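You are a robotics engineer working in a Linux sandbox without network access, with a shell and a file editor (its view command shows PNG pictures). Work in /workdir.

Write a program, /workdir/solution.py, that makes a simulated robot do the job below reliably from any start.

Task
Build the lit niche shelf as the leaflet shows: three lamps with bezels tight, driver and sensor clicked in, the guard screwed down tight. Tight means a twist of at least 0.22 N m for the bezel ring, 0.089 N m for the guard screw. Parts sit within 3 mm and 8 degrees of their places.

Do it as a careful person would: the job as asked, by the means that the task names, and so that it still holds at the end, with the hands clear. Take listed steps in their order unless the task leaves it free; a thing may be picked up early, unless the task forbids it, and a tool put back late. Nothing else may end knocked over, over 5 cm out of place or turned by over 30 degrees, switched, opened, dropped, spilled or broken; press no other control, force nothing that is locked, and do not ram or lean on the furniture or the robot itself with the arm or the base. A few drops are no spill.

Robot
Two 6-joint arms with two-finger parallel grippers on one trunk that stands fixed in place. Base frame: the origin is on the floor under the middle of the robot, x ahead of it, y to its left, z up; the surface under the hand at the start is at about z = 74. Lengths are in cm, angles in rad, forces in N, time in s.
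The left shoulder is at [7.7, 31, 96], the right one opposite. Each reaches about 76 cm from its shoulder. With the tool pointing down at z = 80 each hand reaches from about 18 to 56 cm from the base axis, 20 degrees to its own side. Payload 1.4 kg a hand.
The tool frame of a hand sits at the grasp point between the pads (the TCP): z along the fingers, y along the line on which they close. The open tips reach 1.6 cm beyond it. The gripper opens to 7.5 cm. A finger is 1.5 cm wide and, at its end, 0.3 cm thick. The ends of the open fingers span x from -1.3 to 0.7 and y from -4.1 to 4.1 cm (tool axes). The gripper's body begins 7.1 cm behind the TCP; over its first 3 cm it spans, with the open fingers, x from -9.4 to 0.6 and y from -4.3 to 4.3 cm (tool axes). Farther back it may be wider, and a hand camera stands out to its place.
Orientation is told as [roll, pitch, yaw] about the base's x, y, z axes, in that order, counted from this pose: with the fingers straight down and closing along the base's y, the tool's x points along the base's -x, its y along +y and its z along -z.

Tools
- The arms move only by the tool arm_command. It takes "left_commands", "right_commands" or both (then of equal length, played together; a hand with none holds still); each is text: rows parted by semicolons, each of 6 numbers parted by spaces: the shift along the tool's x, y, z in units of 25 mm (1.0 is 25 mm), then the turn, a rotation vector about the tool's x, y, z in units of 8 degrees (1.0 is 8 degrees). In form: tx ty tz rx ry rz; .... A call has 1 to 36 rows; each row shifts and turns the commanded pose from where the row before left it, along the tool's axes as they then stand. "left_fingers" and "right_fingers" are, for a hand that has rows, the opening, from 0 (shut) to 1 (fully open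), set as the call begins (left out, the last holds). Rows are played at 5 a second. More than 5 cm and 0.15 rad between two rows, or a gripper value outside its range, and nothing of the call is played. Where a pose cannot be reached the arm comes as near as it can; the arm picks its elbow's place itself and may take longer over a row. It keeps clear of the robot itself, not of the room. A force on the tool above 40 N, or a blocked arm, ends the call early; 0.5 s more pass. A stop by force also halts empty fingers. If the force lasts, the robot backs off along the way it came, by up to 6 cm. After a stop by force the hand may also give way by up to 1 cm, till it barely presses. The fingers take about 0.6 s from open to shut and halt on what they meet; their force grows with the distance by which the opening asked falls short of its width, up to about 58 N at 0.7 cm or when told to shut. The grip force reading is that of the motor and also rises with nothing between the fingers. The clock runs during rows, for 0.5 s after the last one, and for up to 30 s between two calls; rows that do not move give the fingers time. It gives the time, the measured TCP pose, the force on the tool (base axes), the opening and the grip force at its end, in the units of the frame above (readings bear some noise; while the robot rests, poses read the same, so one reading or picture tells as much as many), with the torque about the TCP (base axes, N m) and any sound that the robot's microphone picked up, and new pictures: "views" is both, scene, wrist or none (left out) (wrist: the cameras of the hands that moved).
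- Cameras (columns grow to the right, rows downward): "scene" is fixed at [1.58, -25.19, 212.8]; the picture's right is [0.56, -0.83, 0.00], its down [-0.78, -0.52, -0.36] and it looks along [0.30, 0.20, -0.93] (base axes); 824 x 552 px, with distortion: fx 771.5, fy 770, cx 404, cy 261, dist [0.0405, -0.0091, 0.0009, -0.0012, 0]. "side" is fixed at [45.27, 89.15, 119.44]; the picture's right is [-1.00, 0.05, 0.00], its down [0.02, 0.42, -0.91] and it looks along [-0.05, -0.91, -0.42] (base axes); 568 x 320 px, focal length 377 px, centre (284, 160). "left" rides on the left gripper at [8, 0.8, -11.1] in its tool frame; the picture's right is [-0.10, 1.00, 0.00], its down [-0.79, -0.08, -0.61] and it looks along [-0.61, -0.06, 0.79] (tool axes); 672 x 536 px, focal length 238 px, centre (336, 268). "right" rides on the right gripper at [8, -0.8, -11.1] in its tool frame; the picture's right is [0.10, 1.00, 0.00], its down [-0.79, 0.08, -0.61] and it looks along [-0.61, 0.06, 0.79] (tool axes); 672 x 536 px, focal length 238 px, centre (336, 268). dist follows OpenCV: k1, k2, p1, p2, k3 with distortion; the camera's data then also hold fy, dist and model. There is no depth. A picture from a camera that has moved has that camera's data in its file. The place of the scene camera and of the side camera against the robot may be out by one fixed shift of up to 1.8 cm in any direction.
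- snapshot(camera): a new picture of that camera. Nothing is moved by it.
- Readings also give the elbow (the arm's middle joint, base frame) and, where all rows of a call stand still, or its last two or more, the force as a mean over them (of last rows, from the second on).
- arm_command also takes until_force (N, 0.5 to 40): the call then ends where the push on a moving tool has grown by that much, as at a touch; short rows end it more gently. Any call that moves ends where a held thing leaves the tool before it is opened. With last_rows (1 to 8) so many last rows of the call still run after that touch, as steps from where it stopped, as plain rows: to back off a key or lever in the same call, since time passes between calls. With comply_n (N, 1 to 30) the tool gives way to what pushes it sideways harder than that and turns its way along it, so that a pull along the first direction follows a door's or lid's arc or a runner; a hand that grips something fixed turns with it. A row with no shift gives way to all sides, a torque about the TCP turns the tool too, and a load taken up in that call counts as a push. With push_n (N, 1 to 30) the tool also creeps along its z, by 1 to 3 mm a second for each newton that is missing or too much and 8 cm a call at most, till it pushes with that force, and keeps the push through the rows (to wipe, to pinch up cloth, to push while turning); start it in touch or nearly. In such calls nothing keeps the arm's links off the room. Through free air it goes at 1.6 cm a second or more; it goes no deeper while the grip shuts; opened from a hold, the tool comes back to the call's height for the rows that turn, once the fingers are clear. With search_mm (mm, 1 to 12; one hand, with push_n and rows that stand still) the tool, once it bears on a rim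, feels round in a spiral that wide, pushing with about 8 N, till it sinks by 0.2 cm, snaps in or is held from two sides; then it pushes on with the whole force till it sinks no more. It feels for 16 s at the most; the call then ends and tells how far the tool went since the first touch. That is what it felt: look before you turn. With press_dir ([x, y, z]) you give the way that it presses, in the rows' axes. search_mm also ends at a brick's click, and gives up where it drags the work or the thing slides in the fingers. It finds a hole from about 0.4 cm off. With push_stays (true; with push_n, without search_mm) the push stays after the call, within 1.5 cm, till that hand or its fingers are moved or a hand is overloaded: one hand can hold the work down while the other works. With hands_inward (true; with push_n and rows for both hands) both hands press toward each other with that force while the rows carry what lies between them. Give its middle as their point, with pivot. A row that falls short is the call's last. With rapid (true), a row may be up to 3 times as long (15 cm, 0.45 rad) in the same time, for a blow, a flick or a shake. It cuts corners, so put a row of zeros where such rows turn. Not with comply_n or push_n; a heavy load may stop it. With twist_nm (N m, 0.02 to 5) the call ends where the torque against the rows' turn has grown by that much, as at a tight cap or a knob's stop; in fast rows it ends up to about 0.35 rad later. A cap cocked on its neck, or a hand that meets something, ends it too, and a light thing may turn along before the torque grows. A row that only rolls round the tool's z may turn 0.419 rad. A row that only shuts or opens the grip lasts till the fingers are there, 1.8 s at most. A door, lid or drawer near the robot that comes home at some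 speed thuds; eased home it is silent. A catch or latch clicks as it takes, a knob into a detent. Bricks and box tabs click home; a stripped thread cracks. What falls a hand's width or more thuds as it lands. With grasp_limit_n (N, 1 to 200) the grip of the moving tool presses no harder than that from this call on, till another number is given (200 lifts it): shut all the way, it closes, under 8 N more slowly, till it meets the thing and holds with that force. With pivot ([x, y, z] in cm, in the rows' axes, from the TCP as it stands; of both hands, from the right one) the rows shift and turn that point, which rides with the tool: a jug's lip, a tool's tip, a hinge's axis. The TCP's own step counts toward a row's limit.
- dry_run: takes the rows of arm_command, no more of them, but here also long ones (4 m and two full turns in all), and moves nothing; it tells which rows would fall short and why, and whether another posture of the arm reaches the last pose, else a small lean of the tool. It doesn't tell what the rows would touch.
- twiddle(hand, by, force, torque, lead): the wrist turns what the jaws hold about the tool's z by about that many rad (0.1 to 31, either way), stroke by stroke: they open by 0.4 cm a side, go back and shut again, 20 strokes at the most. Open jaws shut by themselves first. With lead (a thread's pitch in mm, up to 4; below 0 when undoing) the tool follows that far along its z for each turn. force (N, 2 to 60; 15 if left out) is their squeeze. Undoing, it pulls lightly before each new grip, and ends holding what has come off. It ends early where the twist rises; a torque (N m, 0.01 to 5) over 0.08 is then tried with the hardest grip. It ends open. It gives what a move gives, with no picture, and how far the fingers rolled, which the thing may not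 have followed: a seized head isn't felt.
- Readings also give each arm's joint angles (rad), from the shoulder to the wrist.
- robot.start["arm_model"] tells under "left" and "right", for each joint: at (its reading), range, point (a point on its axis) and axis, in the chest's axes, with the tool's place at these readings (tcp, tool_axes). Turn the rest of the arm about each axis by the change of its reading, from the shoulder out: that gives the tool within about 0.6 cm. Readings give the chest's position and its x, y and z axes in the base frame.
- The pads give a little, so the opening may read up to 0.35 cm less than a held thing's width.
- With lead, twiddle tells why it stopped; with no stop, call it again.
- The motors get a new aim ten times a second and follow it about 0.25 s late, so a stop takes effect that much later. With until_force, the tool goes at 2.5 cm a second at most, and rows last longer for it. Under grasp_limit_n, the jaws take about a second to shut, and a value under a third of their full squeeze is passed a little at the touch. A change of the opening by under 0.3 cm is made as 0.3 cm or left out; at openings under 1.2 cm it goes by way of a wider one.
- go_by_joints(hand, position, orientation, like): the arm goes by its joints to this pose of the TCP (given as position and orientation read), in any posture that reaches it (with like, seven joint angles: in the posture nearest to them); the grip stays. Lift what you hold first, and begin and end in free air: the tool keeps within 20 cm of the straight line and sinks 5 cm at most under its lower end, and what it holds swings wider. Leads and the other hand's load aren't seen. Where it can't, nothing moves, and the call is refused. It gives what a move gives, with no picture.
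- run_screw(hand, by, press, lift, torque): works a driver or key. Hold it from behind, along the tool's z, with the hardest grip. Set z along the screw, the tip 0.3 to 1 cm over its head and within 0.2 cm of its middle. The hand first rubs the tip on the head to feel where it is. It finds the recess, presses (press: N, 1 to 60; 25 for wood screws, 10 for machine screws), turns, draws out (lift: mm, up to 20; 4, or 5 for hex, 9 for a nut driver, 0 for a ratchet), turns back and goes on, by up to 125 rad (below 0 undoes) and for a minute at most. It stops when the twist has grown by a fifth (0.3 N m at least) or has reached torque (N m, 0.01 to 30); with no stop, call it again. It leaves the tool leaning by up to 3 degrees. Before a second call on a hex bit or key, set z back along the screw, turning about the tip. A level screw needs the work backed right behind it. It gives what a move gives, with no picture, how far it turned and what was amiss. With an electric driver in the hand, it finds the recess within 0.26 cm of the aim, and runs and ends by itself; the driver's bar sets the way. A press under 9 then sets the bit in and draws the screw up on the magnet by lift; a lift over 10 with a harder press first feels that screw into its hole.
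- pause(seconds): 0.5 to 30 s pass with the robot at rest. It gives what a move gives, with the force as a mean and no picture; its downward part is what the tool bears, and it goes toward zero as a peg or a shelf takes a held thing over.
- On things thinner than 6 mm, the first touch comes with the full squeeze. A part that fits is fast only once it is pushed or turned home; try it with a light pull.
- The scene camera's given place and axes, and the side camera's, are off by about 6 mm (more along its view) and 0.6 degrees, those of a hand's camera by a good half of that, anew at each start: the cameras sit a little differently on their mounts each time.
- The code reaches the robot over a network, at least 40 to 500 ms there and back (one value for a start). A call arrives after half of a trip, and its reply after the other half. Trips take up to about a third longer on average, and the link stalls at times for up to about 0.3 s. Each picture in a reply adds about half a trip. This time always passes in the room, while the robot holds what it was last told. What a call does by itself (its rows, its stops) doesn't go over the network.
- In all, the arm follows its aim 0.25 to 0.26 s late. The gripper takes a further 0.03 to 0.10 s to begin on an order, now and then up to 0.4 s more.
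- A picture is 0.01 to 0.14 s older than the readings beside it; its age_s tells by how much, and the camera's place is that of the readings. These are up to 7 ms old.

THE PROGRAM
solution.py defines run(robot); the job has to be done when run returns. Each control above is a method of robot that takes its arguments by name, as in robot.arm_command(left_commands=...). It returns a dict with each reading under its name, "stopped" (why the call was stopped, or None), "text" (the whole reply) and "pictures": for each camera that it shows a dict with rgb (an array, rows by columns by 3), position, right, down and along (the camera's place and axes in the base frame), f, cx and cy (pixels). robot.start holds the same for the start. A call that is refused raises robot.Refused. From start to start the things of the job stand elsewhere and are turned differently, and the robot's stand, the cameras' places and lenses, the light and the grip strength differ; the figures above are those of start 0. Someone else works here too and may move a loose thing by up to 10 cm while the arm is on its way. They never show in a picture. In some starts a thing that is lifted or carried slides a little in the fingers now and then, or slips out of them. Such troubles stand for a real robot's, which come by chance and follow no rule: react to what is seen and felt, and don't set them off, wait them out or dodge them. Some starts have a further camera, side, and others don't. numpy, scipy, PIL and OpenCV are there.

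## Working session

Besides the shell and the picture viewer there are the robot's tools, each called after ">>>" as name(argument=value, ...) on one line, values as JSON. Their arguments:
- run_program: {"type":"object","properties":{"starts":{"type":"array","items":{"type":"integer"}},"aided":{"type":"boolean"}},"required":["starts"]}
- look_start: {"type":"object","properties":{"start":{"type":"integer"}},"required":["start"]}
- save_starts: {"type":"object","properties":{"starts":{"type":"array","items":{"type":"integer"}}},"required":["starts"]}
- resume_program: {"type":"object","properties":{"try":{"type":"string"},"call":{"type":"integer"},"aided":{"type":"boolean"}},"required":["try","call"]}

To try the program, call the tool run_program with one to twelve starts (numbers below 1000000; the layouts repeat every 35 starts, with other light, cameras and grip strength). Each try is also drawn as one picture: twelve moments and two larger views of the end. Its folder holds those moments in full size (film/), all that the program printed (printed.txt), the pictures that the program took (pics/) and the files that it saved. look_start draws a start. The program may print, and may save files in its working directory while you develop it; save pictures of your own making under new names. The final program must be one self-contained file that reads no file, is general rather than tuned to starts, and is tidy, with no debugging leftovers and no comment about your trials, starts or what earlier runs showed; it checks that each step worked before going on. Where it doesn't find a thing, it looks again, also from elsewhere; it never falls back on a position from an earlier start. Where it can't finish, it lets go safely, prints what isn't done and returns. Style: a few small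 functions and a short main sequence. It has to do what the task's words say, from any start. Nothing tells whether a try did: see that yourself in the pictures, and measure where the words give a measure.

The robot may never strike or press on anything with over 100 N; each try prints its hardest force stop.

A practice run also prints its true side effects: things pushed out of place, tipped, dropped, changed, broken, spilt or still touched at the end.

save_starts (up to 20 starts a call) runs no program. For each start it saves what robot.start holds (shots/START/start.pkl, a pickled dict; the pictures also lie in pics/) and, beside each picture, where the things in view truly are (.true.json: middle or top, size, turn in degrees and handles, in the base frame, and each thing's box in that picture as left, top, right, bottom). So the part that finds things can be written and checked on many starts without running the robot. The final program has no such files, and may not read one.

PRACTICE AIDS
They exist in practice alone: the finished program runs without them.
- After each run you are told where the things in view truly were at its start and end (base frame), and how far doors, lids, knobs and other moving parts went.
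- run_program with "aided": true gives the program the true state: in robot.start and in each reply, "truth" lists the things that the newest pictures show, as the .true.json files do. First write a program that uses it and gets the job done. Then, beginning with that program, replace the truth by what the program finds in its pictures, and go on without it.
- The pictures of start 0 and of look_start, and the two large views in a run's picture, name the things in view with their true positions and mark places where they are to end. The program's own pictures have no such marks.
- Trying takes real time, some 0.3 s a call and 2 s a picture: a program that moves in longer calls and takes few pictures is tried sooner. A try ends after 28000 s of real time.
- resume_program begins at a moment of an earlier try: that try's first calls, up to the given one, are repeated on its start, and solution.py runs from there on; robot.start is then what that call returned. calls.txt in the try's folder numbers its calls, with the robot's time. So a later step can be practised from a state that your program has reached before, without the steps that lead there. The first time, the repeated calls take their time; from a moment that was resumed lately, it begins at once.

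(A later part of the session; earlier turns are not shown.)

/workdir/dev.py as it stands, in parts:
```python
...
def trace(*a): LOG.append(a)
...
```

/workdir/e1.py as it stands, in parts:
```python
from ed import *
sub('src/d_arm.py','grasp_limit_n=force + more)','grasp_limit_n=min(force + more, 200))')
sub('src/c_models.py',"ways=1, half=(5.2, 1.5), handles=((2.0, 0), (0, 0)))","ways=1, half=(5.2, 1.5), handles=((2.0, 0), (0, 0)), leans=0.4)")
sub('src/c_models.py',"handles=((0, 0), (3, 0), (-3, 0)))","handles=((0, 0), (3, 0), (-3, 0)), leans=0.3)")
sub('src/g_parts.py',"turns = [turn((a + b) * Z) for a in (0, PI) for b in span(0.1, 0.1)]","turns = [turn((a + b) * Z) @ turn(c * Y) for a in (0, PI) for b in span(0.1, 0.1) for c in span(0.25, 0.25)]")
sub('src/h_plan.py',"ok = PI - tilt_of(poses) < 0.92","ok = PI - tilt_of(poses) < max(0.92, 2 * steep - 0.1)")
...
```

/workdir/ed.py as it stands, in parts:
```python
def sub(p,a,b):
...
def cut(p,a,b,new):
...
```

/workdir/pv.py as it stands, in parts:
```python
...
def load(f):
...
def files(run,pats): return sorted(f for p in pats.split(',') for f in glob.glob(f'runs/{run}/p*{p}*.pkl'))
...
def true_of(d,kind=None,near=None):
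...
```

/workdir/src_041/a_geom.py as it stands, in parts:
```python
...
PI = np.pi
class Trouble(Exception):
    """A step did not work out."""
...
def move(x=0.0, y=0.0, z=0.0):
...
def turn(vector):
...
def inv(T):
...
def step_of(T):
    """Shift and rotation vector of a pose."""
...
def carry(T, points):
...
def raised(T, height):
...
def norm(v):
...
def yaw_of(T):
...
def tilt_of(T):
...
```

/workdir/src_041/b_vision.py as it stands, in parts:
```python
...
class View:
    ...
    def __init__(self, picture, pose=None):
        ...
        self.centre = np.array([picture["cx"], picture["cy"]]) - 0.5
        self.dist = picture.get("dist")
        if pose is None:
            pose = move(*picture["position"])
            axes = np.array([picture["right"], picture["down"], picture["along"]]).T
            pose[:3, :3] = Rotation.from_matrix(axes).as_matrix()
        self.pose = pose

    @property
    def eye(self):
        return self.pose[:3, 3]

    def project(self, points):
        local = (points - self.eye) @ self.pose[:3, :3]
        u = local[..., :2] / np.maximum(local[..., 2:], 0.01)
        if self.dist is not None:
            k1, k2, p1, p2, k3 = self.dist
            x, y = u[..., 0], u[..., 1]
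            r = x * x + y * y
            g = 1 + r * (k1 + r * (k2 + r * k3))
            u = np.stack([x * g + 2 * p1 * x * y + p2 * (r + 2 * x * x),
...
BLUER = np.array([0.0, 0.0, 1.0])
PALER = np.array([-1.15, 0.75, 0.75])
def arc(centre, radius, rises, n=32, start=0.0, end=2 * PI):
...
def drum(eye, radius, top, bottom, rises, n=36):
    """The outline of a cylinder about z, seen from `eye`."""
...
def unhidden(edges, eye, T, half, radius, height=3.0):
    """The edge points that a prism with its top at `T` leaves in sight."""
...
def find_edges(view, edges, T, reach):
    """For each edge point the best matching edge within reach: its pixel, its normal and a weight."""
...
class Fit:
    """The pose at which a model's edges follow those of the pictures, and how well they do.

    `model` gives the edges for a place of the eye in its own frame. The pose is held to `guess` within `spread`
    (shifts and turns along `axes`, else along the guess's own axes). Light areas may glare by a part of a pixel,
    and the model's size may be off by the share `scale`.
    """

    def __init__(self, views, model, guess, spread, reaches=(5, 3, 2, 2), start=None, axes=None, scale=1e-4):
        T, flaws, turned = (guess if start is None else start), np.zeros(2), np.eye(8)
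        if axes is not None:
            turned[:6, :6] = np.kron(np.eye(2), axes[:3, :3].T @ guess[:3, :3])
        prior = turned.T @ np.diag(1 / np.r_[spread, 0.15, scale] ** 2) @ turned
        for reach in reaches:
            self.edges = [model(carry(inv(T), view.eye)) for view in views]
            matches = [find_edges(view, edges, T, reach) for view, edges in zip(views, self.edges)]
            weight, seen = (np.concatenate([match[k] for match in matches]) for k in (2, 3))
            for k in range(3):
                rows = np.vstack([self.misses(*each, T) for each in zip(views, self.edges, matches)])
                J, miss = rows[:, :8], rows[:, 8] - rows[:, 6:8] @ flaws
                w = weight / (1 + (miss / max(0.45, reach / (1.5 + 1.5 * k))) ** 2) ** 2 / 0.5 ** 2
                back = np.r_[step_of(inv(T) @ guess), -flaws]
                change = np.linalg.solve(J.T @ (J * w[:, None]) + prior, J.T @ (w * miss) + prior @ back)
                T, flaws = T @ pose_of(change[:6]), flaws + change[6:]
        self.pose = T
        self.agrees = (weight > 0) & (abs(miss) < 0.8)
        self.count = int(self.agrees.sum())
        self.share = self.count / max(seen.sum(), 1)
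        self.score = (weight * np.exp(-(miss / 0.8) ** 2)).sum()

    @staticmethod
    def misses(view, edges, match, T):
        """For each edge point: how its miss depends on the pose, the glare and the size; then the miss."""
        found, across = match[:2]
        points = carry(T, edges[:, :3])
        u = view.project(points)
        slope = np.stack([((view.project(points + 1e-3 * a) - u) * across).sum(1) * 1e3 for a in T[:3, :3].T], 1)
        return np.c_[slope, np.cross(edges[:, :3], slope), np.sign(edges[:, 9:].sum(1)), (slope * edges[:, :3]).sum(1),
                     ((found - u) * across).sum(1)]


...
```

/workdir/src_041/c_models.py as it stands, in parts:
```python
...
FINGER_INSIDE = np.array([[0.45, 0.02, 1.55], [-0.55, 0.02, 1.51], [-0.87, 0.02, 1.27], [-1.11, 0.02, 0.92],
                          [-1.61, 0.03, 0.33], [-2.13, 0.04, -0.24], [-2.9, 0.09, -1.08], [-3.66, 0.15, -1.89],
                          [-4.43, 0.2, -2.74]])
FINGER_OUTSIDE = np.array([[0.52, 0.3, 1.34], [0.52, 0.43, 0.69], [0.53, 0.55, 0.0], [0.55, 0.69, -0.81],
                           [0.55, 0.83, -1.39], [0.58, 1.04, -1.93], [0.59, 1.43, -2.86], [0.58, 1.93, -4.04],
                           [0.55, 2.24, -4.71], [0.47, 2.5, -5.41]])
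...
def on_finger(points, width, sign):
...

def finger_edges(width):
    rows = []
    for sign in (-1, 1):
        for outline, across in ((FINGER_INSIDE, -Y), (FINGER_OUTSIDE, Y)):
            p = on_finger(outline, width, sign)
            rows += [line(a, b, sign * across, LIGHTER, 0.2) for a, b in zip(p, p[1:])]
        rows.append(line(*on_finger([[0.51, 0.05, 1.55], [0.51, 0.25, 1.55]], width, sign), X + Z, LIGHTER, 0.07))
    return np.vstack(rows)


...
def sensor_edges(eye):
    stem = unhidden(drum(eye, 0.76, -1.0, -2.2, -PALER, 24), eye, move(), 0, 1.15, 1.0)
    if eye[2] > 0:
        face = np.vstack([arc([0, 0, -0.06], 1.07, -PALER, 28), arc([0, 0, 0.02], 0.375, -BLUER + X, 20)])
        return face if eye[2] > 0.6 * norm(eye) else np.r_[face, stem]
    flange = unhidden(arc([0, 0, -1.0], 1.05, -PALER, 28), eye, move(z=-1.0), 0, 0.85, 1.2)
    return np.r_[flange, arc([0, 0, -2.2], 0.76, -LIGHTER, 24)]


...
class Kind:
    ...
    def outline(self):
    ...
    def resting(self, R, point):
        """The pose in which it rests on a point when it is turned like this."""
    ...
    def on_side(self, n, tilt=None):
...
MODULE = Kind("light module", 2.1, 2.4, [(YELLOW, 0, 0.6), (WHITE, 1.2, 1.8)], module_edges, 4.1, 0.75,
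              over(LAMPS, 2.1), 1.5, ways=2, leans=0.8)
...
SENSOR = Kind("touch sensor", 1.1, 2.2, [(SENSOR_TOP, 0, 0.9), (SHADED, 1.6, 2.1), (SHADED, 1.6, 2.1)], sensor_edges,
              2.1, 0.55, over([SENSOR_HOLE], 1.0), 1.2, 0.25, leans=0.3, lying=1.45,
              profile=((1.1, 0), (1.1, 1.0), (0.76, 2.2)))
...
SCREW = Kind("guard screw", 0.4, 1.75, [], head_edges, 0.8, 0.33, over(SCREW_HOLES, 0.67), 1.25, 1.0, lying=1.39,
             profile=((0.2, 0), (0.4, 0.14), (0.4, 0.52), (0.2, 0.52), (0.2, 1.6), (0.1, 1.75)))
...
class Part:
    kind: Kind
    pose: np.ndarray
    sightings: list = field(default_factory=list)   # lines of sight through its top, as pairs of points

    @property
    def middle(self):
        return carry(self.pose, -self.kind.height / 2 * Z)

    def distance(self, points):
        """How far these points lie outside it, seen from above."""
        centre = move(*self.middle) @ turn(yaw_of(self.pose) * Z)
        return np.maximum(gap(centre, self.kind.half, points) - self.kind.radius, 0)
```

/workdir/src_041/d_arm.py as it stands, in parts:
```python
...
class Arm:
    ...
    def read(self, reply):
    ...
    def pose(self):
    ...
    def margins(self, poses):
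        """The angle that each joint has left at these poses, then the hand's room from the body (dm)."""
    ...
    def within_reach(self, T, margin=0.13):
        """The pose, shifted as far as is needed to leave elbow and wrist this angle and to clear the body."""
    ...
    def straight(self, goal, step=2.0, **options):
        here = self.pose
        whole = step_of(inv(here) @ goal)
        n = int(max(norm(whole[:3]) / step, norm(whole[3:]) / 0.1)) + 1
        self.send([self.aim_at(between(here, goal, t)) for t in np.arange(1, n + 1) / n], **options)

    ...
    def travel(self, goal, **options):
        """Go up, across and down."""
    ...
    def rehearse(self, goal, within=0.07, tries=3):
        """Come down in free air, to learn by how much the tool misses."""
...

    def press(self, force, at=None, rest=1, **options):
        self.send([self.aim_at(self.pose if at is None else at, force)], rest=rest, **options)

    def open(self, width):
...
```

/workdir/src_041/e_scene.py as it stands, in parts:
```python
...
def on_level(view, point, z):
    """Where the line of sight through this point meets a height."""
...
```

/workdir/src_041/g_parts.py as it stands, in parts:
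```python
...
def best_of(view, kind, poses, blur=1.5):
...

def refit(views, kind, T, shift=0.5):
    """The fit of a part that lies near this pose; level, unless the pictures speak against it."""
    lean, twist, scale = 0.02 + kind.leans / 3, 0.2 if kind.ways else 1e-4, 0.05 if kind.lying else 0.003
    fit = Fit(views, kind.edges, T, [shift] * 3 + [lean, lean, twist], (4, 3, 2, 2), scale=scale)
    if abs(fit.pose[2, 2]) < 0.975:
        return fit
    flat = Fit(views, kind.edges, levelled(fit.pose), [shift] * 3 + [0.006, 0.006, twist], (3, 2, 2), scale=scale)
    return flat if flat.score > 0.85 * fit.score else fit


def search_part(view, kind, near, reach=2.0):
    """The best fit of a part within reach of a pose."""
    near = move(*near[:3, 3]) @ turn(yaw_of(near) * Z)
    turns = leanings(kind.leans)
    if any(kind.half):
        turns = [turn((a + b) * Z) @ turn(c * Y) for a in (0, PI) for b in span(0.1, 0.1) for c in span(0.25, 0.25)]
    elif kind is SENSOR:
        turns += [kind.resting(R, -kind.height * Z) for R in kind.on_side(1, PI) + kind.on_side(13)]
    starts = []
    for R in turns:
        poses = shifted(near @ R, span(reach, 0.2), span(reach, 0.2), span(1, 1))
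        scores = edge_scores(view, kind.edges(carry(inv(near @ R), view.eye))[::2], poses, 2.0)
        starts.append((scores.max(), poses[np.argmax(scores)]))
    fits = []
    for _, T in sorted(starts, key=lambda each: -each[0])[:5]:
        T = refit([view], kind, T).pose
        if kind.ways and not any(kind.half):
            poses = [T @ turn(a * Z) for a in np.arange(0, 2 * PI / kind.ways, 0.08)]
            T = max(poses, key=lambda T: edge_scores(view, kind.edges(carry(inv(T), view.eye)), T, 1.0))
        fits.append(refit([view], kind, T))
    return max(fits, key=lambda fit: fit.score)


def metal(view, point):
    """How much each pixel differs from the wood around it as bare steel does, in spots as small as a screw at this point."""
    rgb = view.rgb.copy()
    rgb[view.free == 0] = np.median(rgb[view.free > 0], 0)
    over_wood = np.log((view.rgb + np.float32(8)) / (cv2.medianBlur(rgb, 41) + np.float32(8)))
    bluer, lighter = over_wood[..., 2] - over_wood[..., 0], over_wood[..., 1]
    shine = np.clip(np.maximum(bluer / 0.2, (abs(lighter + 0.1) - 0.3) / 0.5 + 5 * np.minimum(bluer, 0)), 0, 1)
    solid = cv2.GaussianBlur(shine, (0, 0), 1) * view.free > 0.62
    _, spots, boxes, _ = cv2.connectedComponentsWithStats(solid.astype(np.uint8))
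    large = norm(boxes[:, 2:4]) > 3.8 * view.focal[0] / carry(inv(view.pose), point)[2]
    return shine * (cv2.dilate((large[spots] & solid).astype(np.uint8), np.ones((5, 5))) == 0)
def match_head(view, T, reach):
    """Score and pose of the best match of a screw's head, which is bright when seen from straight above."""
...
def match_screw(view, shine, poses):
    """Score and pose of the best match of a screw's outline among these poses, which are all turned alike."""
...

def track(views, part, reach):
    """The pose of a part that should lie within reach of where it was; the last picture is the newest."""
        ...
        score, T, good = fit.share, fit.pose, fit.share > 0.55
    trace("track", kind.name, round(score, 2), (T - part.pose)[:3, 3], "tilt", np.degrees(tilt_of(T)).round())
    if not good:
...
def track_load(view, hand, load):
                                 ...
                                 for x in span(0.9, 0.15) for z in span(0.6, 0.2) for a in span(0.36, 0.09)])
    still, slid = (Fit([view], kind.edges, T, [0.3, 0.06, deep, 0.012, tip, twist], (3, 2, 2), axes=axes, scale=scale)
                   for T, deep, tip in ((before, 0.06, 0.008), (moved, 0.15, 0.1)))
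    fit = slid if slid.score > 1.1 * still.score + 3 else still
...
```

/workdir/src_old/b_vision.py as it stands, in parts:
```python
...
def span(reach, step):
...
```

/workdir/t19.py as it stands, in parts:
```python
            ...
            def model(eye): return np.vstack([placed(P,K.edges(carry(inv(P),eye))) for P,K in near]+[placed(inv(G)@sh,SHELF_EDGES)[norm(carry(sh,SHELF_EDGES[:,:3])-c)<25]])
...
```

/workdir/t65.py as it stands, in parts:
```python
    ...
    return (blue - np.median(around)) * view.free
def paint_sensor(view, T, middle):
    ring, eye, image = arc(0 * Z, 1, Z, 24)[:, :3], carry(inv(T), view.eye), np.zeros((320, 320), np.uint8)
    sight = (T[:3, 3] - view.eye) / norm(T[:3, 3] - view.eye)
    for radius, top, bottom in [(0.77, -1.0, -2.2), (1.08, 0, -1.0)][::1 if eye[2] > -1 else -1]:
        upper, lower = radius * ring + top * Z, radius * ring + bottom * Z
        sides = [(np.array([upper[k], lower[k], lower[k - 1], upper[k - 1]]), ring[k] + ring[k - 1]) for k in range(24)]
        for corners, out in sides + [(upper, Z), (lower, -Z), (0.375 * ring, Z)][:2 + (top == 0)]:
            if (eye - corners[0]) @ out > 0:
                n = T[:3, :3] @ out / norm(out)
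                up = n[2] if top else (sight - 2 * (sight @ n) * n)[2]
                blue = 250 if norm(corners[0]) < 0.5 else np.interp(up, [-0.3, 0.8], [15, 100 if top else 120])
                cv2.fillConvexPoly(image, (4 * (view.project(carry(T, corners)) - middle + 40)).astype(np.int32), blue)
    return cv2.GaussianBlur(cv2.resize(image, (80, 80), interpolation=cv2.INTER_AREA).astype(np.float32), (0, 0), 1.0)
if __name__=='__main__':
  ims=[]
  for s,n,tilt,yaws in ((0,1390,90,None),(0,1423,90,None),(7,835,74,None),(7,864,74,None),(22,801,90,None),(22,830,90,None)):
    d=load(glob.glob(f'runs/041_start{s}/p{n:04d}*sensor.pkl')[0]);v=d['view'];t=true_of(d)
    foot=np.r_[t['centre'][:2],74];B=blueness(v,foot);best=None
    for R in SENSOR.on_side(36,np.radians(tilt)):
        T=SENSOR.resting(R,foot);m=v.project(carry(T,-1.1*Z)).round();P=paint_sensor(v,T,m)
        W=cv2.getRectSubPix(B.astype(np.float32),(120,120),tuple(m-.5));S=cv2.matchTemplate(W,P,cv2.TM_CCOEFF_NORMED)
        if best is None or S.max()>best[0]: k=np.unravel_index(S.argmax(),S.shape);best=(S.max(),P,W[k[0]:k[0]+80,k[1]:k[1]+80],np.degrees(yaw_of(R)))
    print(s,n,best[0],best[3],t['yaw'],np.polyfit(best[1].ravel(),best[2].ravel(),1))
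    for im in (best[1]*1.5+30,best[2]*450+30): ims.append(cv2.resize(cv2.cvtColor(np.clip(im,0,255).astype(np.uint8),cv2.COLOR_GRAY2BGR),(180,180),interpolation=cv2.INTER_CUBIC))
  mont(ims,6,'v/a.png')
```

```bash
cd /workdir && cat > e3.py <<'E'
from ed import *
# ---- arm
sub('src/d_arm.py','''        here = self.pose
        whole = step_of(inv(here) @ goal)
        if norm(whole[3:]) < 0.1''','''        if self.margins(self.within_reach(goal, 0.02)).min() < -0.06:
            raise Trouble(f"the {self.side} arm can't reach where it should go")
        here = self.pose
        whole = step_of(inv(here) @ goal)
        if norm(whole[3:]) < 0.1''')
sub('src/d_arm.py','''    def press(self''','''    def feel(self, T, over):
        """By how much the hand is held up when it comes down on a pose."""
        self.travel(raised(T, over + 1))
        self.rehearse(raised(T, over + 0.4), within=0.12, tries=2)
        return self.lower(raised(T, -0.5), over + 0.9)[2] - 0.5

    def press(self''')
# ---- models
sub('src/c_models.py','''    sightings: list = field(default_factory=list)   # lines of sight through its top, as pairs of points
''','''    sightings: list = field(default_factory=list)   # lines of sight through its top, as pairs of points
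    turned: float = 0.0                             # how far it has been screwed in
''')
sub('src/c_models.py','''def finger_edges(width):''','''def fingertips():
    """Points close together on the ends of the shut fingers."""
    outlines = [np.r_[on_finger(FINGER_INSIDE[:7] + 0.25 * Y, 0, sign)[::-1], on_finger(FINGER_OUTSIDE[:6], 0, sign)] for sign in (-1, 1)]
    return np.vstack([np.linspace(a, b, 5) for outline in outlines for a, b in zip(outline, outline[1:])])


def finger_edges(width):''')
sub('src/c_models.py','''    stem = unhidden(drum(eye, 0.76, -1.0, -2.2, -PALER, 24), eye, move(), 0, 1.15, 1.0)
    if eye[2] > 0:
        face = np.vstack([arc([0, 0, -0.06], 1.07, -PALER, 28), arc([0, 0, 0.02], 0.375, -BLUER + X, 20)])
        return face if eye[2] > 0.6 * norm(eye) else np.r_[face, stem]
''','''    if eye[2] > 0:
        return np.vstack([arc([0, 0, -0.06], 1.07, -PALER, 28), arc([0, 0, 0.02], 0.375, -BLUER + X, 20)])
''')
sub('src/c_models.py','''    def distance(self, points):''','''    @property
    def lies(self):
        return abs(self.pose[2, 2]) < 0.6

    def distance(self, points):''')
# ---- parts
sub('src/g_parts.py','''    if abs(fit.pose[2, 2]) < 0.975:''','''    if abs(fit.pose[2, 2]) < (0.996 if kind is MODULE else 0.975):''')
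sub('src/g_parts.py','''kind.on_side(1, PI) + kind.on_side(13)]''','''kind.on_side(1, PI)]''')
sub('src/g_parts.py','''def metal(view, point):''','''def paint_sensor(view, T, middle):
    """How blue the sensor looks round this pixel. Its stem is white; its cap mirrors the ceiling or the table."""
    ring, eye, image = arc(0 * Z, 1, Z, 24)[:, :3], carry(inv(T), view.eye), np.zeros((400, 400), np.uint8)
    sight = (T[:3, 3] - view.eye) / norm(T[:3, 3] - view.eye)
    for radius, top, bottom in [(0.8, -1.0, -2.2), (1.08, 0, -1.0)][::1 if eye[2] > -1 else -1]:
        upper, lower = radius * ring + top * Z, radius * ring + bottom * Z
        faces = [(np.array([upper[k], lower[k], lower[k - 1], upper[k - 1]]), ring[k] + ring[k - 1]) for k in range(24)]
        for corners, out in faces + [(upper, Z), (lower, -Z)] + [(0.375 * ring, Z)] * (top == 0):
            normal = T[:3, :3] @ out / norm(out)
            up = normal[2] + 0.3 if top else (sight - 2 * (sight @ normal) * normal)[2]
            blue = 250 if norm(corners[0]) < 0.5 else np.interp(up, [-0.4, 0.8], [20, 95 if top else 115])
            if (eye - corners[0]) @ out > 0:
                cv2.fillConvexPoly(image, (4 * (view.project(carry(T, corners)) - middle + 50)).astype(np.int32), blue)
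    return cv2.GaussianBlur(cv2.resize(image, (100, 100), interpolation=cv2.INTER_AREA).astype(np.float32), (0, 0), 1)


def match_sensor(view, poses, reach):
    """Score and pose of the best match of the sensor on its side, within reach of one of these poses."""
    blue, matches = np.log((view.image[..., 2] + 8) / (view.image[..., 0] + 8)), []
    blue[view.free == 0] = np.median(blue[view.free > 0])
    for T in poses:
        middle, pixel = view.project(carry(T, -1.1 * Z)), max(carry(inv(view.pose), T[:3, 3])[2], 5) / view.focal[0]
        painted, n = paint_sensor(view, T, middle), round(reach / pixel)
        near = cv2.dilate((painted > 5).astype(np.uint8), np.ones((11, 11)))
        patch = cv2.getRectSubPix(blue, (100 + 2 * n,) * 2, np.clip(middle, 0, np.array(blue.shape[::-1]) - 1).tolist())
        scores = cv2.matchTemplate(patch, painted, cv2.TM_CCOEFF_NORMED, mask=near)
        _, score, _, at = cv2.minMaxLoc(np.where(abs(scores) < 1, scores, 0))
        matches.append((score, move(*view.pose[:3, :2] @ (np.array(at) - n) * pixel) @ T))
    return max(matches, key=lambda match: match[0])


def track_sensor(view, T, reach):
    """The same near one pose, for both of the ways in which it comes to lie."""
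    middle = carry(T, -1.1 * Z)
    turns = [turn((yaw_of(T) + a) * Z) @ turn(tilt * Y) for a in span(0.24, 0.06) for tilt in (1.29, PI / 2)]
    return match_sensor(view, [move(*middle) @ R @ move(z=1.1) for R in turns], reach)


def spot_sensor(view, foot, reach):
    _, T = match_sensor(view, [SENSOR.resting(R, foot) for R in SENSOR.on_side(24)], reach)
    return track_sensor(view, move(*on_level(view, T[:3, 3], foot[2] + 1.1) - T[:3, 3]) @ T, 0.5)


def metal(view, point):''')
cut('src/g_parts.py','def track(views, part, reach):','    trace("track"','''def track(view, part, reach):
    """The pose of a part that should lie within reach of where it was."""
    kind = part.kind
    if kind is SCREW:
        score, T = match_head(view, part.pose, reach)
        if score < 0.55 or part.lies:
            score, T = match_screw(view, metal(view, part.middle), across(view, part.pose, reach, 0.04))
        good = score > 0.25
    elif kind is SENSOR and part.lies:
        score, T = track_sensor(view, part.pose, reach)
        good = score > 0.6
    else:
        fit = refit(view, kind, best_of(view, kind, across(view, part.pose, reach, 0.1)))
        score, T, good = fit.share, fit.pose, fit.share > 0.55
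''')
sub('src/g_parts.py','''[0.3, 0.06, deep, 0.012, tip, twist], (3, 2, 2), axes=axes, scale=scale)
                   for T, deep, tip in ((before, 0.06, 0.008), (moved, 0.15, 0.1)))''','''[0.3, 0.06, deep, roll, tip, twist], (3, 2, 2), axes=axes, scale=scale)
                   for T, deep, roll, tip in ((before, 0.06, 0.012, 0.008), (moved, 0.15, 0.05, 0.1)))''')
# ---- Fit takes one view
import re
for f in 'd_arm e_scene f_rig g_parts'.split():
    p=f'/workdir/src/{f}.py';s=open(p).read();s=re.sub(r'(Fit|refit)\(\[((?:self\.)?view)\]',r'\1(\2',s);s=s.replace('Fit(views,','Fit(view,').replace('def refit(views,','def refit(view,').replace('unless the pictures speak','unless the picture speaks');open(p,'w').write(s)
sub('src/b_vision.py','those of the pictures, and','those of the picture, and')
sub('src/b_vision.py','def __init__(self, views, model','def __init__(self, view, model')
cut('src/b_vision.py','            self.edges = [model','                J, miss =','''            edges = model(carry(inv(T), view.eye))
            found, across, weight, seen = find_edges(view, edges, T, reach)
            for k in range(3):
                rows = self.misses(view, edges, found, across, T)
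''')
sub('src/b_vision.py','''        self.agrees = (weight > 0) & (abs(miss) < 0.8)
        self.count = int(self.agrees.sum())
''','''        self.count = int(((weight > 0) & (abs(miss) < 0.8)).sum())
''')
sub('src/b_vision.py','def misses(view, edges, match, T):','def misses(view, edges, found, across, T):')
sub('src/b_vision.py','''        found, across = match[:2]
''','')
E
python3 e3.py && cat > t67.py <<'E'
from pv import *
import time
for f in files('04[01]_start*','examine_sensor,high_sensor,hover_sensor')+files('039_start*','examine_sensor'):
    d=load(f);v=d['view'];t=true_of(d);T=d['pose']
    foot=carry(T,-1.1*Z);foot[2]=74.0 if foot[2]<75.5 else 74.9
    t0=time.process_time();s,P=spot_sensor(v,foot,2.0);dt=time.process_time()-t0
    fit=search_part(v,SENSOR,SENSOR.resting(move(),foot))
    there=t is not None and norm(np.array(t['centre'][:2])-foot[:2])<3
    print(d['name'][:14],'true tilt',t['tilt'] if there else None,'| paint',round(s,2),int(np.degrees(tilt_of(P))),int(np.degrees(yaw_of(P))),(carry(P,-1.1*Z)-t['centre']).round(1) if there and 60<t['tilt']<120 else '','| edges',round(fit.share,2),fit.count,int(np.degrees(tilt_of(fit.pose))),round(dt,1))
E
python3 t67.py
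```

```text
0:1367_examine true tilt 180 | paint 0.83 73 45  | edges 0.88 38 173 0.2
0:1369_high_se true tilt 180 | paint 0.64 90 66  | edges 0.79 34 175 0.2
0:1371_hover_s true tilt 180 | paint 0.7 73 -139  | edges 0.79 34 175 0.2
0:1390_examine true tilt 90 | paint 0.91 90 106 [ 0.2  0.3 -0.1] | edges 0.42 20 23 0.2
0:1392_examine true tilt 90 | paint 0.95 90 -86 [ 0.3  0.4 -0.1] | edges 0.33 16 0 0.2
0:1394_examine true tilt None | paint 0.56 73 96  | edges 0.35 15 179 0.2
0:1396_examine true tilt None | paint 0.53 73 98  | edges 0.35 17 18 0.2
0:1419_examine true tilt 90 | paint 0.95 90 -86 [ 0.2  0.4 -0.1] | edges 0.31 15 18 0.2
0:1421_examine true tilt None | paint 0.62 90 94  | edges 0.58 28 37 0.2
0:1423_examine true tilt 90 | paint 0.95 90 -86 [ 0.3  0.3 -0.1] | edges 0.29 14 0 0.2
0:1425_examine true tilt None | paint 0.48 90 -86  | edges 0.4 17 179 0.2
0:1427_examine true tilt None | paint 0.68 73 96  | edges 0.16 7 179 0.2
0:1429_examine true tilt None | paint 0.39 90 79  | edges 0.3 13 166 0.2
0:1431_examine true tilt None | paint 0.42 90 93  | edges 0.33 14 171 0.2
0:1433_examine true tilt None | paint 0.77 90 -106  | edges 0.65 31 32 0.2
0:1437_examine true tilt None | paint 0.52 90 86  | edges 0.54 26 28 0.2
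0:1439_examine true tilt None | paint 0.52 90 93  | edges 0.5 24 23 0.2
0:1443_examine true tilt None | paint 0.51 73 -118  | edges 0.35 15 175 0.2
0:1445_examine true tilt None | paint 0.5 90 -94  | edges 0.3 13 179 0.2
0:1447_examine true tilt None | paint 0.41 90 90  | edges 0.41 18 179 0.2
0:1449_examine true tilt None | paint 0.27 90 90  | edges 0.63 27 172 0.2
0:1451_examine true tilt None | paint 0.57 90 11  | edges 0.14 6 179 0.2
0:1453_examine true tilt None | paint 0.73 73 0  | edges 0.35 17 36 0.2
0:1455_examine true tilt None | paint 0.67 73 -176  | edges 0.35 15 176 0.2
0:1459_examine true tilt None | paint 0.49 90 -8  | edges 0.47 20 170 0.2
0:1461_examine true tilt None | paint 0.66 90 93  | edges 0.23 11 21 0.2
0:1463_examine true tilt None | paint 0.59 90 121  | edges 0.17 8 19 0.2
0:1472_examine true tilt 90 | paint 0.92 90 106 [ 0.2  0.3 -0.1] | edges 0.33 16 0 0.2
0:1474_high_se true tilt 90 | paint 0.94 90 -86 [ 0.   0.3 -0. ] | edges 0.46 22 25 0.2
0:1476_hover_s true tilt 90 | paint 0.95 90 -86 [ 0.1  0.4 -0. ] | edges 0.46 22 13 0.2
0:1493_examine true tilt 0 | paint 0.78 73 113  | edges 0.88 42 0 0.2
0:1497_high_se true tilt 0 | paint 0.79 73 121  | edges 0.89 40 0 0.2
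0:1499_hover_s true tilt 0 | paint 0.81 73 83  | edges 0.91 41 0 0.2
22:763_examine true tilt 180 | paint 0.83 73 45  | edges 0.93 40 172 0.2
22:765_high_se true tilt 180 | paint 0.77 73 16  | edges 0.86 37 175 0.2
22:767_hover_s true tilt 180 | paint 0.68 90 161  | edges 0.74 32 175 0.2
22:780_examine true tilt 180 | paint 0.82 73 48  | edges 0.88 38 173 0.2
22:782_high_se true tilt 180 | paint 0.76 73 4  | edges 0.86 37 174 0.2
22:784_hover_s true tilt 180 | paint 0.75 73 -6  | edges 0.84 36 173 0.2
22:801_examine true tilt 90 | paint 0.94 90 -105 [ 0.1 -0.2 -0.1] | edges 0.42 18 168 0.2
22:803_examine true tilt 90 | paint 0.94 90 -108 [ 0.  -0.2 -0.1] | edges 0.42 18 168 0.2
22:805_examine true tilt None | paint 0.52 73 98  | edges 0.35 15 179 0.2
22:807_examine true tilt None | paint 0.54 73 105  | edges 0.42 18 179 0.2
22:830_examine true tilt 90 | paint 0.94 90 -101 [ 0.1 -0.1 -0.2] | edges 0.44 19 168 0.2
22:832_examine true tilt None | paint 0.63 90 -111  | edges 0.38 16 173 0.2
22:834_examine true tilt None | paint 0.46 90 -93  | edges 0.35 15 168 0.2
22:836_examine true tilt None | paint 0.52 90 -101  | edges 0.37 16 169 0.2
22:838_examine true tilt None | paint 0.54 73 108  | edges 0.4 19 14 0.2
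22:840_examine true tilt None | paint 0.62 73 101  | edges 0.36 15 175 0.2
22:842_examine true tilt None | paint 0.68 73 96  | edges 0.08 4 16 0.2
22:844_examine true tilt None | paint 0.48 73 -96  | edges 0.33 14 179 0.2
22:846_examine true tilt None | paint 0.58 90 -90  | edges 0.27 13 9 0.2
22:850_examine true tilt None | paint 0.52 90 -86  | edges 0.23 10 172 0.2
22:852_examine true tilt None | paint 0.52 90 86  | edges 0.26 11 168 0.2
22:854_examine true tilt None | paint 0.62 73 -8  | edges 0.27 13 20 0.2
22:858_examine true tilt None | paint 0.52 90 -88  | edges 0.33 16 0 0.2
22:860_examine true tilt None | paint 0.45 90 -91  | edges 0.4 19 21 0.2
22:862_examine true tilt None | paint 0.5 90 -98  | edges 0.34 15 179 0.2
22:866_examine true tilt None | paint 0.63 90 -105  | edges 0.49 21 170 0.2
22:870_examine true tilt None | paint 0.57 90 -86  | edges 0.29 14 14 0.2
22:874_examine true tilt None | paint 0.65 90 -90  | edges 0.33 14 179 0.2
22:876_examine true tilt None | paint 0.65 90 59  | edges 0.29 14 15 0.2
22:878_examine true tilt None | paint 0.61 90 -91  | edges 0.31 15 20 0.2
22:887_examine true tilt 90 | paint 0.94 90 -105 [ 0.1 -0.2 -0.1] | edges 0.4 19 26 0.2
22:889_examine true tilt None | paint 0.51 73 98  | edges 0.3 13 179 0.2
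22:891_examine true tilt None | paint 0.54 90 98  | edges 0.33 14 179 0.2
22:914_examine true tilt 90 | paint 0.94 90 -105 [-0.  -0.1 -0.2] | edges 0.4 17 169 0.2
22:916_examine true tilt None | paint 0.52 73 100  | edges 0.35 15 179 0.2
22:918_examine true tilt None | paint 0.45 90 -98  | edges 0.35 15 167 0.2
22:920_examine true tilt None | paint 0.5 73 108  | edges 0.42 18 158 0.2
22:922_examine true tilt None | paint 0.57 90 -83  | edges 0.27 13 10 0.2
22:924_examine true tilt None | paint 0.56 90 -108  | edges 0.35 15 173 0.2
22:926_examine true tilt None | paint 0.52 90 -93  | edges 0.28 12 179 0.2
22:928_examine true tilt None | paint 0.63 90 -94  | edges 0.56 27 19 0.2
22:932_examine true tilt None | paint 0.5 90 83  | edges 0.26 11 179 0.2
22:936_examine true tilt None | paint 0.51 90 94  | edges 0.33 14 179 0.2
22:940_examine true tilt None | paint 0.52 90 83  | edges 0.52 25 25 0.2
22:944_examine true tilt None | paint 0.5 90 -3  | edges 0.42 20 0 0.2
22:948_examine true tilt None | paint 0.6 90 -105  | edges 0.53 23 172 0.2
22:952_examine true tilt None | paint 0.47 90 -93  | edges 0.26 11 179 0.2
22:954_examine true tilt None | paint 0.59 90 108  | edges 0.27 13 10 0.2
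22:956_examine true tilt None | paint 0.41 90 -103  | edges 0.19 8 179 0.2
22:960_examine true tilt None | paint 0.65 90 -93  | edges 0.33 16 17 0.2
22:962_examine true tilt None | paint 0.66 90 53  | edges 0.32 14 179 0.2
22:964_examine true tilt None | paint 0.63 90 -91  | edges 0.37 16 167 0.2
24:1418_examin true tilt 0 | paint 0.73 73 83  | edges 0.85 41 0 0.2
24:1420_high_s true tilt 0 | paint 0.78 90 58  | edges 0.98 47 0 0.2
24:1422_hover_ true tilt 0 | paint 0.77 90 158  | edges 0.96 46 0 0.2
24:1440_examin true tilt 0 | paint 0.75 73 109  | edges 0.88 42 0 0.2
24:1444_high_s true tilt 0 | paint 0.82 90 36  | edges 1.0 48 0 0.2
24:1446_hover_ true tilt 0 | paint 0.83 90 168  | edges 1.0 48 0 0.2
7:813_examine_ true tilt 180 | paint 0.84 73 33  | edges 0.79 34 179 0.2
7:815_high_sen true tilt 180 | paint 0.72 73 29  | edges 0.79 34 179 0.2
7:817_hover_se true tilt 180 | paint 0.67 90 166  | edges 0.81 35 175 0.2
7:835_examine_ true tilt 74 | paint 0.94 73 86 [ 0.2 -0.5 -0.1] | edges 0.56 24 163 0.2
7:837_examine_ true tilt 74 | paint 0.95 73 86 [ 0.2 -0.4 -0. ] | edges 0.44 19 167 0.2
7:839_examine_ true tilt None | paint 0.55 73 96  | edges 0.35 17 17 0.2
7:841_examine_ true tilt None | paint 0.54 73 96  | edges 0.4 19 14 0.2
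7:864_examine_ true tilt 74 | paint 0.95 73 90 [ 0.2 -0.3 -0. ] | edges 0.42 18 169 0.2
7:866_examine_ true tilt None | paint 0.56 73 96  | edges 0.47 20 172 0.2
7:868_examine_ true tilt None | paint 0.45 90 -83  | edges 0.35 15 160 0.2
7:870_examine_ true tilt None | paint 0.56 73 116  | edges 0.36 15 179 0.2
7:872_examine_ true tilt None | paint 0.53 90 113  | edges 0.35 15 175 0.2
7:874_examine_ true tilt None | paint 0.54 73 93  | edges 0.4 19 14 0.2
7:876_examine_ true tilt None | paint 0.66 73 100  | edges 0.65 31 34 0.2
7:880_examine_ true tilt None | paint 0.6 90 91  | edges 0.33 14 179 0.2
7:884_examine_ true tilt None | paint 0.52 90 -91  | edges 0.37 16 179 0.2
7:886_examine_ true tilt None | paint 0.52 90 -91  | edges 0.37 16 173 0.2
7:888_examine_ true tilt None | paint 0.75 73 4  | edges 0.38 18 22 0.2
7:892_examine_ true tilt None | paint 0.53 90 101  | edges 0.23 11 0 0.2
7:894_examine_ true tilt None | paint 0.53 90 100  | edges 0.28 12 179 0.2
7:898_examine_ true tilt None | paint 0.58 90 -86  | edges 0.27 13 26 0.2
7:902_examine_ true tilt None | paint 0.57 90 -109  | edges 0.27 13 0 0.2
7:906_examine_ true tilt None | paint 0.63 73 -105  | edges 0.21 10 29 0.2
7:910_examine_ true tilt None | paint 0.54 90 100  | edges 0.4 17 169 0.2
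7:914_examine_ true tilt None | paint 0.74 73 3  | edges 0.31 15 24 0.2
7:923_examine_ true tilt 74 | paint 0.95 73 86 [ 0.2 -0.4 -0. ] | edges 0.51 22 162 0.2
7:925_examine_ true tilt None | paint 0.55 73 96  | edges 0.35 17 18 0.2
7:927_examine_ true tilt None | paint 0.53 73 96  | edges 0.4 17 179 0.2
7:950_examine_ true tilt 74 | paint 0.96 73 90 [ 0.2 -0.3 -0. ] | edges 0.49 21 165 0.2
7:952_examine_ true tilt None | paint 0.55 73 93  | edges 0.33 14 179 0.2
7:954_examine_ true tilt None | paint 0.45 90 -86  | edges 0.26 11 179 0.2
7:956_examine_ true tilt None | paint 0.57 73 123  | edges 0.33 14 179 0.2
7:958_examine_ true tilt None | paint 0.55 73 100  | edges 0.4 19 15 0.2
7:960_examine_ true tilt None | paint 0.57 73 88  | edges 0.21 9 179 0.2
7:962_examine_ true tilt None | paint 0.53 73 96  | edges 0.42 20 14 0.2
7:964_examine_ true tilt None | paint 0.66 90 -108  | edges 0.62 30 34 0.2
7:968_examine_ true tilt None | paint 0.59 90 96  | edges 0.28 12 166 0.2
7:972_examine_ true tilt None | paint 0.48 90 -91  | edges 0.35 15 179 0.2
7:974_examine_ true tilt None | paint 0.73 73 4  | edges 0.29 14 25 0.2
7:976_examine_ true tilt None | paint 0.3 90 -101  | edges 0.4 17 179 0.2
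7:978_examine_ true tilt None | paint 0.58 90 -109  | edges 0.29 14 27 0.2
7:982_examine_ true tilt None | paint 0.54 90 100  | edges 0.35 15 171 0.2
7:984_examine_ true tilt None | paint 0.55 90 -109  | edges 0.23 11 0 0.2
7:986_examine_ true tilt None | paint 0.52 73 101  | edges 0.3 13 171 0.2
7:988_examine_ true tilt None | paint 0.54 90 94  | edges 0.28 12 179 0.2
7:992_examine_ true tilt None | paint 0.64 90 -91  | edges 0.33 16 35 0.2
7:994_examine_ true tilt None | paint 0.57 73 -108  | edges 0.25 12 28 0.2
7:998_examine_ true tilt None | paint 0.45 90 -6  | edges 0.52 25 25 0.2
7:1007_examine true tilt 74 | paint 0.94 73 86 [ 0.2 -0.4 -0. ] | edges 0.47 20 163 0.2
7:1009_examine true tilt None | paint 0.55 73 96  | edges 0.33 16 19 0.2
7:1011_examine true tilt None | paint 0.54 73 98  | edges 0.4 17 175 0.2
7:1034_examine true tilt 74 | paint 0.96 73 90 [ 0.2 -0.3 -0.1] | edges 0.47 20 167 0.2
7:1036_examine true tilt None | paint 0.56 73 100  | edges 0.33 16 20 0.2
7:1038_examine true tilt None | paint 0.45 90 -86  | edges 0.35 15 159 0.2
7:1040_examine true tilt None | paint 0.49 73 100  | edges 0.36 15 179 0.2
7:1042_examine true tilt None | paint 0.54 73 100  | edges 0.42 20 16 0.2
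7:1044_examine true tilt None | paint 0.54 73 100  | edges 0.42 18 171 0.2
7:1046_examine true tilt None | paint 0.51 90 113  | edges 0.37 16 179 0.2
7:1048_examine true tilt None | paint 0.71 90 91  | edges 0.65 31 34 0.2
7:1052_examine true tilt None | paint 0.59 90 96  | edges 0.3 13 168 0.2
7:1056_examine true tilt None | paint 0.55 90 -103  | edges 0.3 13 171 0.2
7:1058_examine true tilt None | paint 0.74 73 4  | edges 0.38 18 21 0.2
7:1060_examine true tilt None | paint 0.53 73 171  | edges 0.4 17 179 0.2
7:1062_examine true tilt None | paint 0.73 73 6  | edges 0.31 15 27 0.2
7:1064_examine true tilt None | paint 0.57 90 -90  | edges 0.31 15 29 0.2
7:1068_examine true tilt None | paint 0.51 90 -90  | edges 0.56 27 23 0.2
7:1070_examine true tilt None | paint 0.54 90 -109  | edges 0.25 12 0 0.2
7:1072_examine true tilt None | paint 0.54 90 101  | edges 0.28 12 179 0.2
7:1076_examine true tilt None | paint 0.57 73 -105  | edges 0.21 10 28 0.2
7:1080_examine true tilt None | paint 0.68 90 -1  | edges 0.7 30 164 0.2
7:1084_examine true tilt None | paint 0.65 73 -115  | edges 0.21 10 26 0.2
7:1088_examine true tilt None | paint 0.56 90 -113  | edges 0.27 13 0 0.2
```

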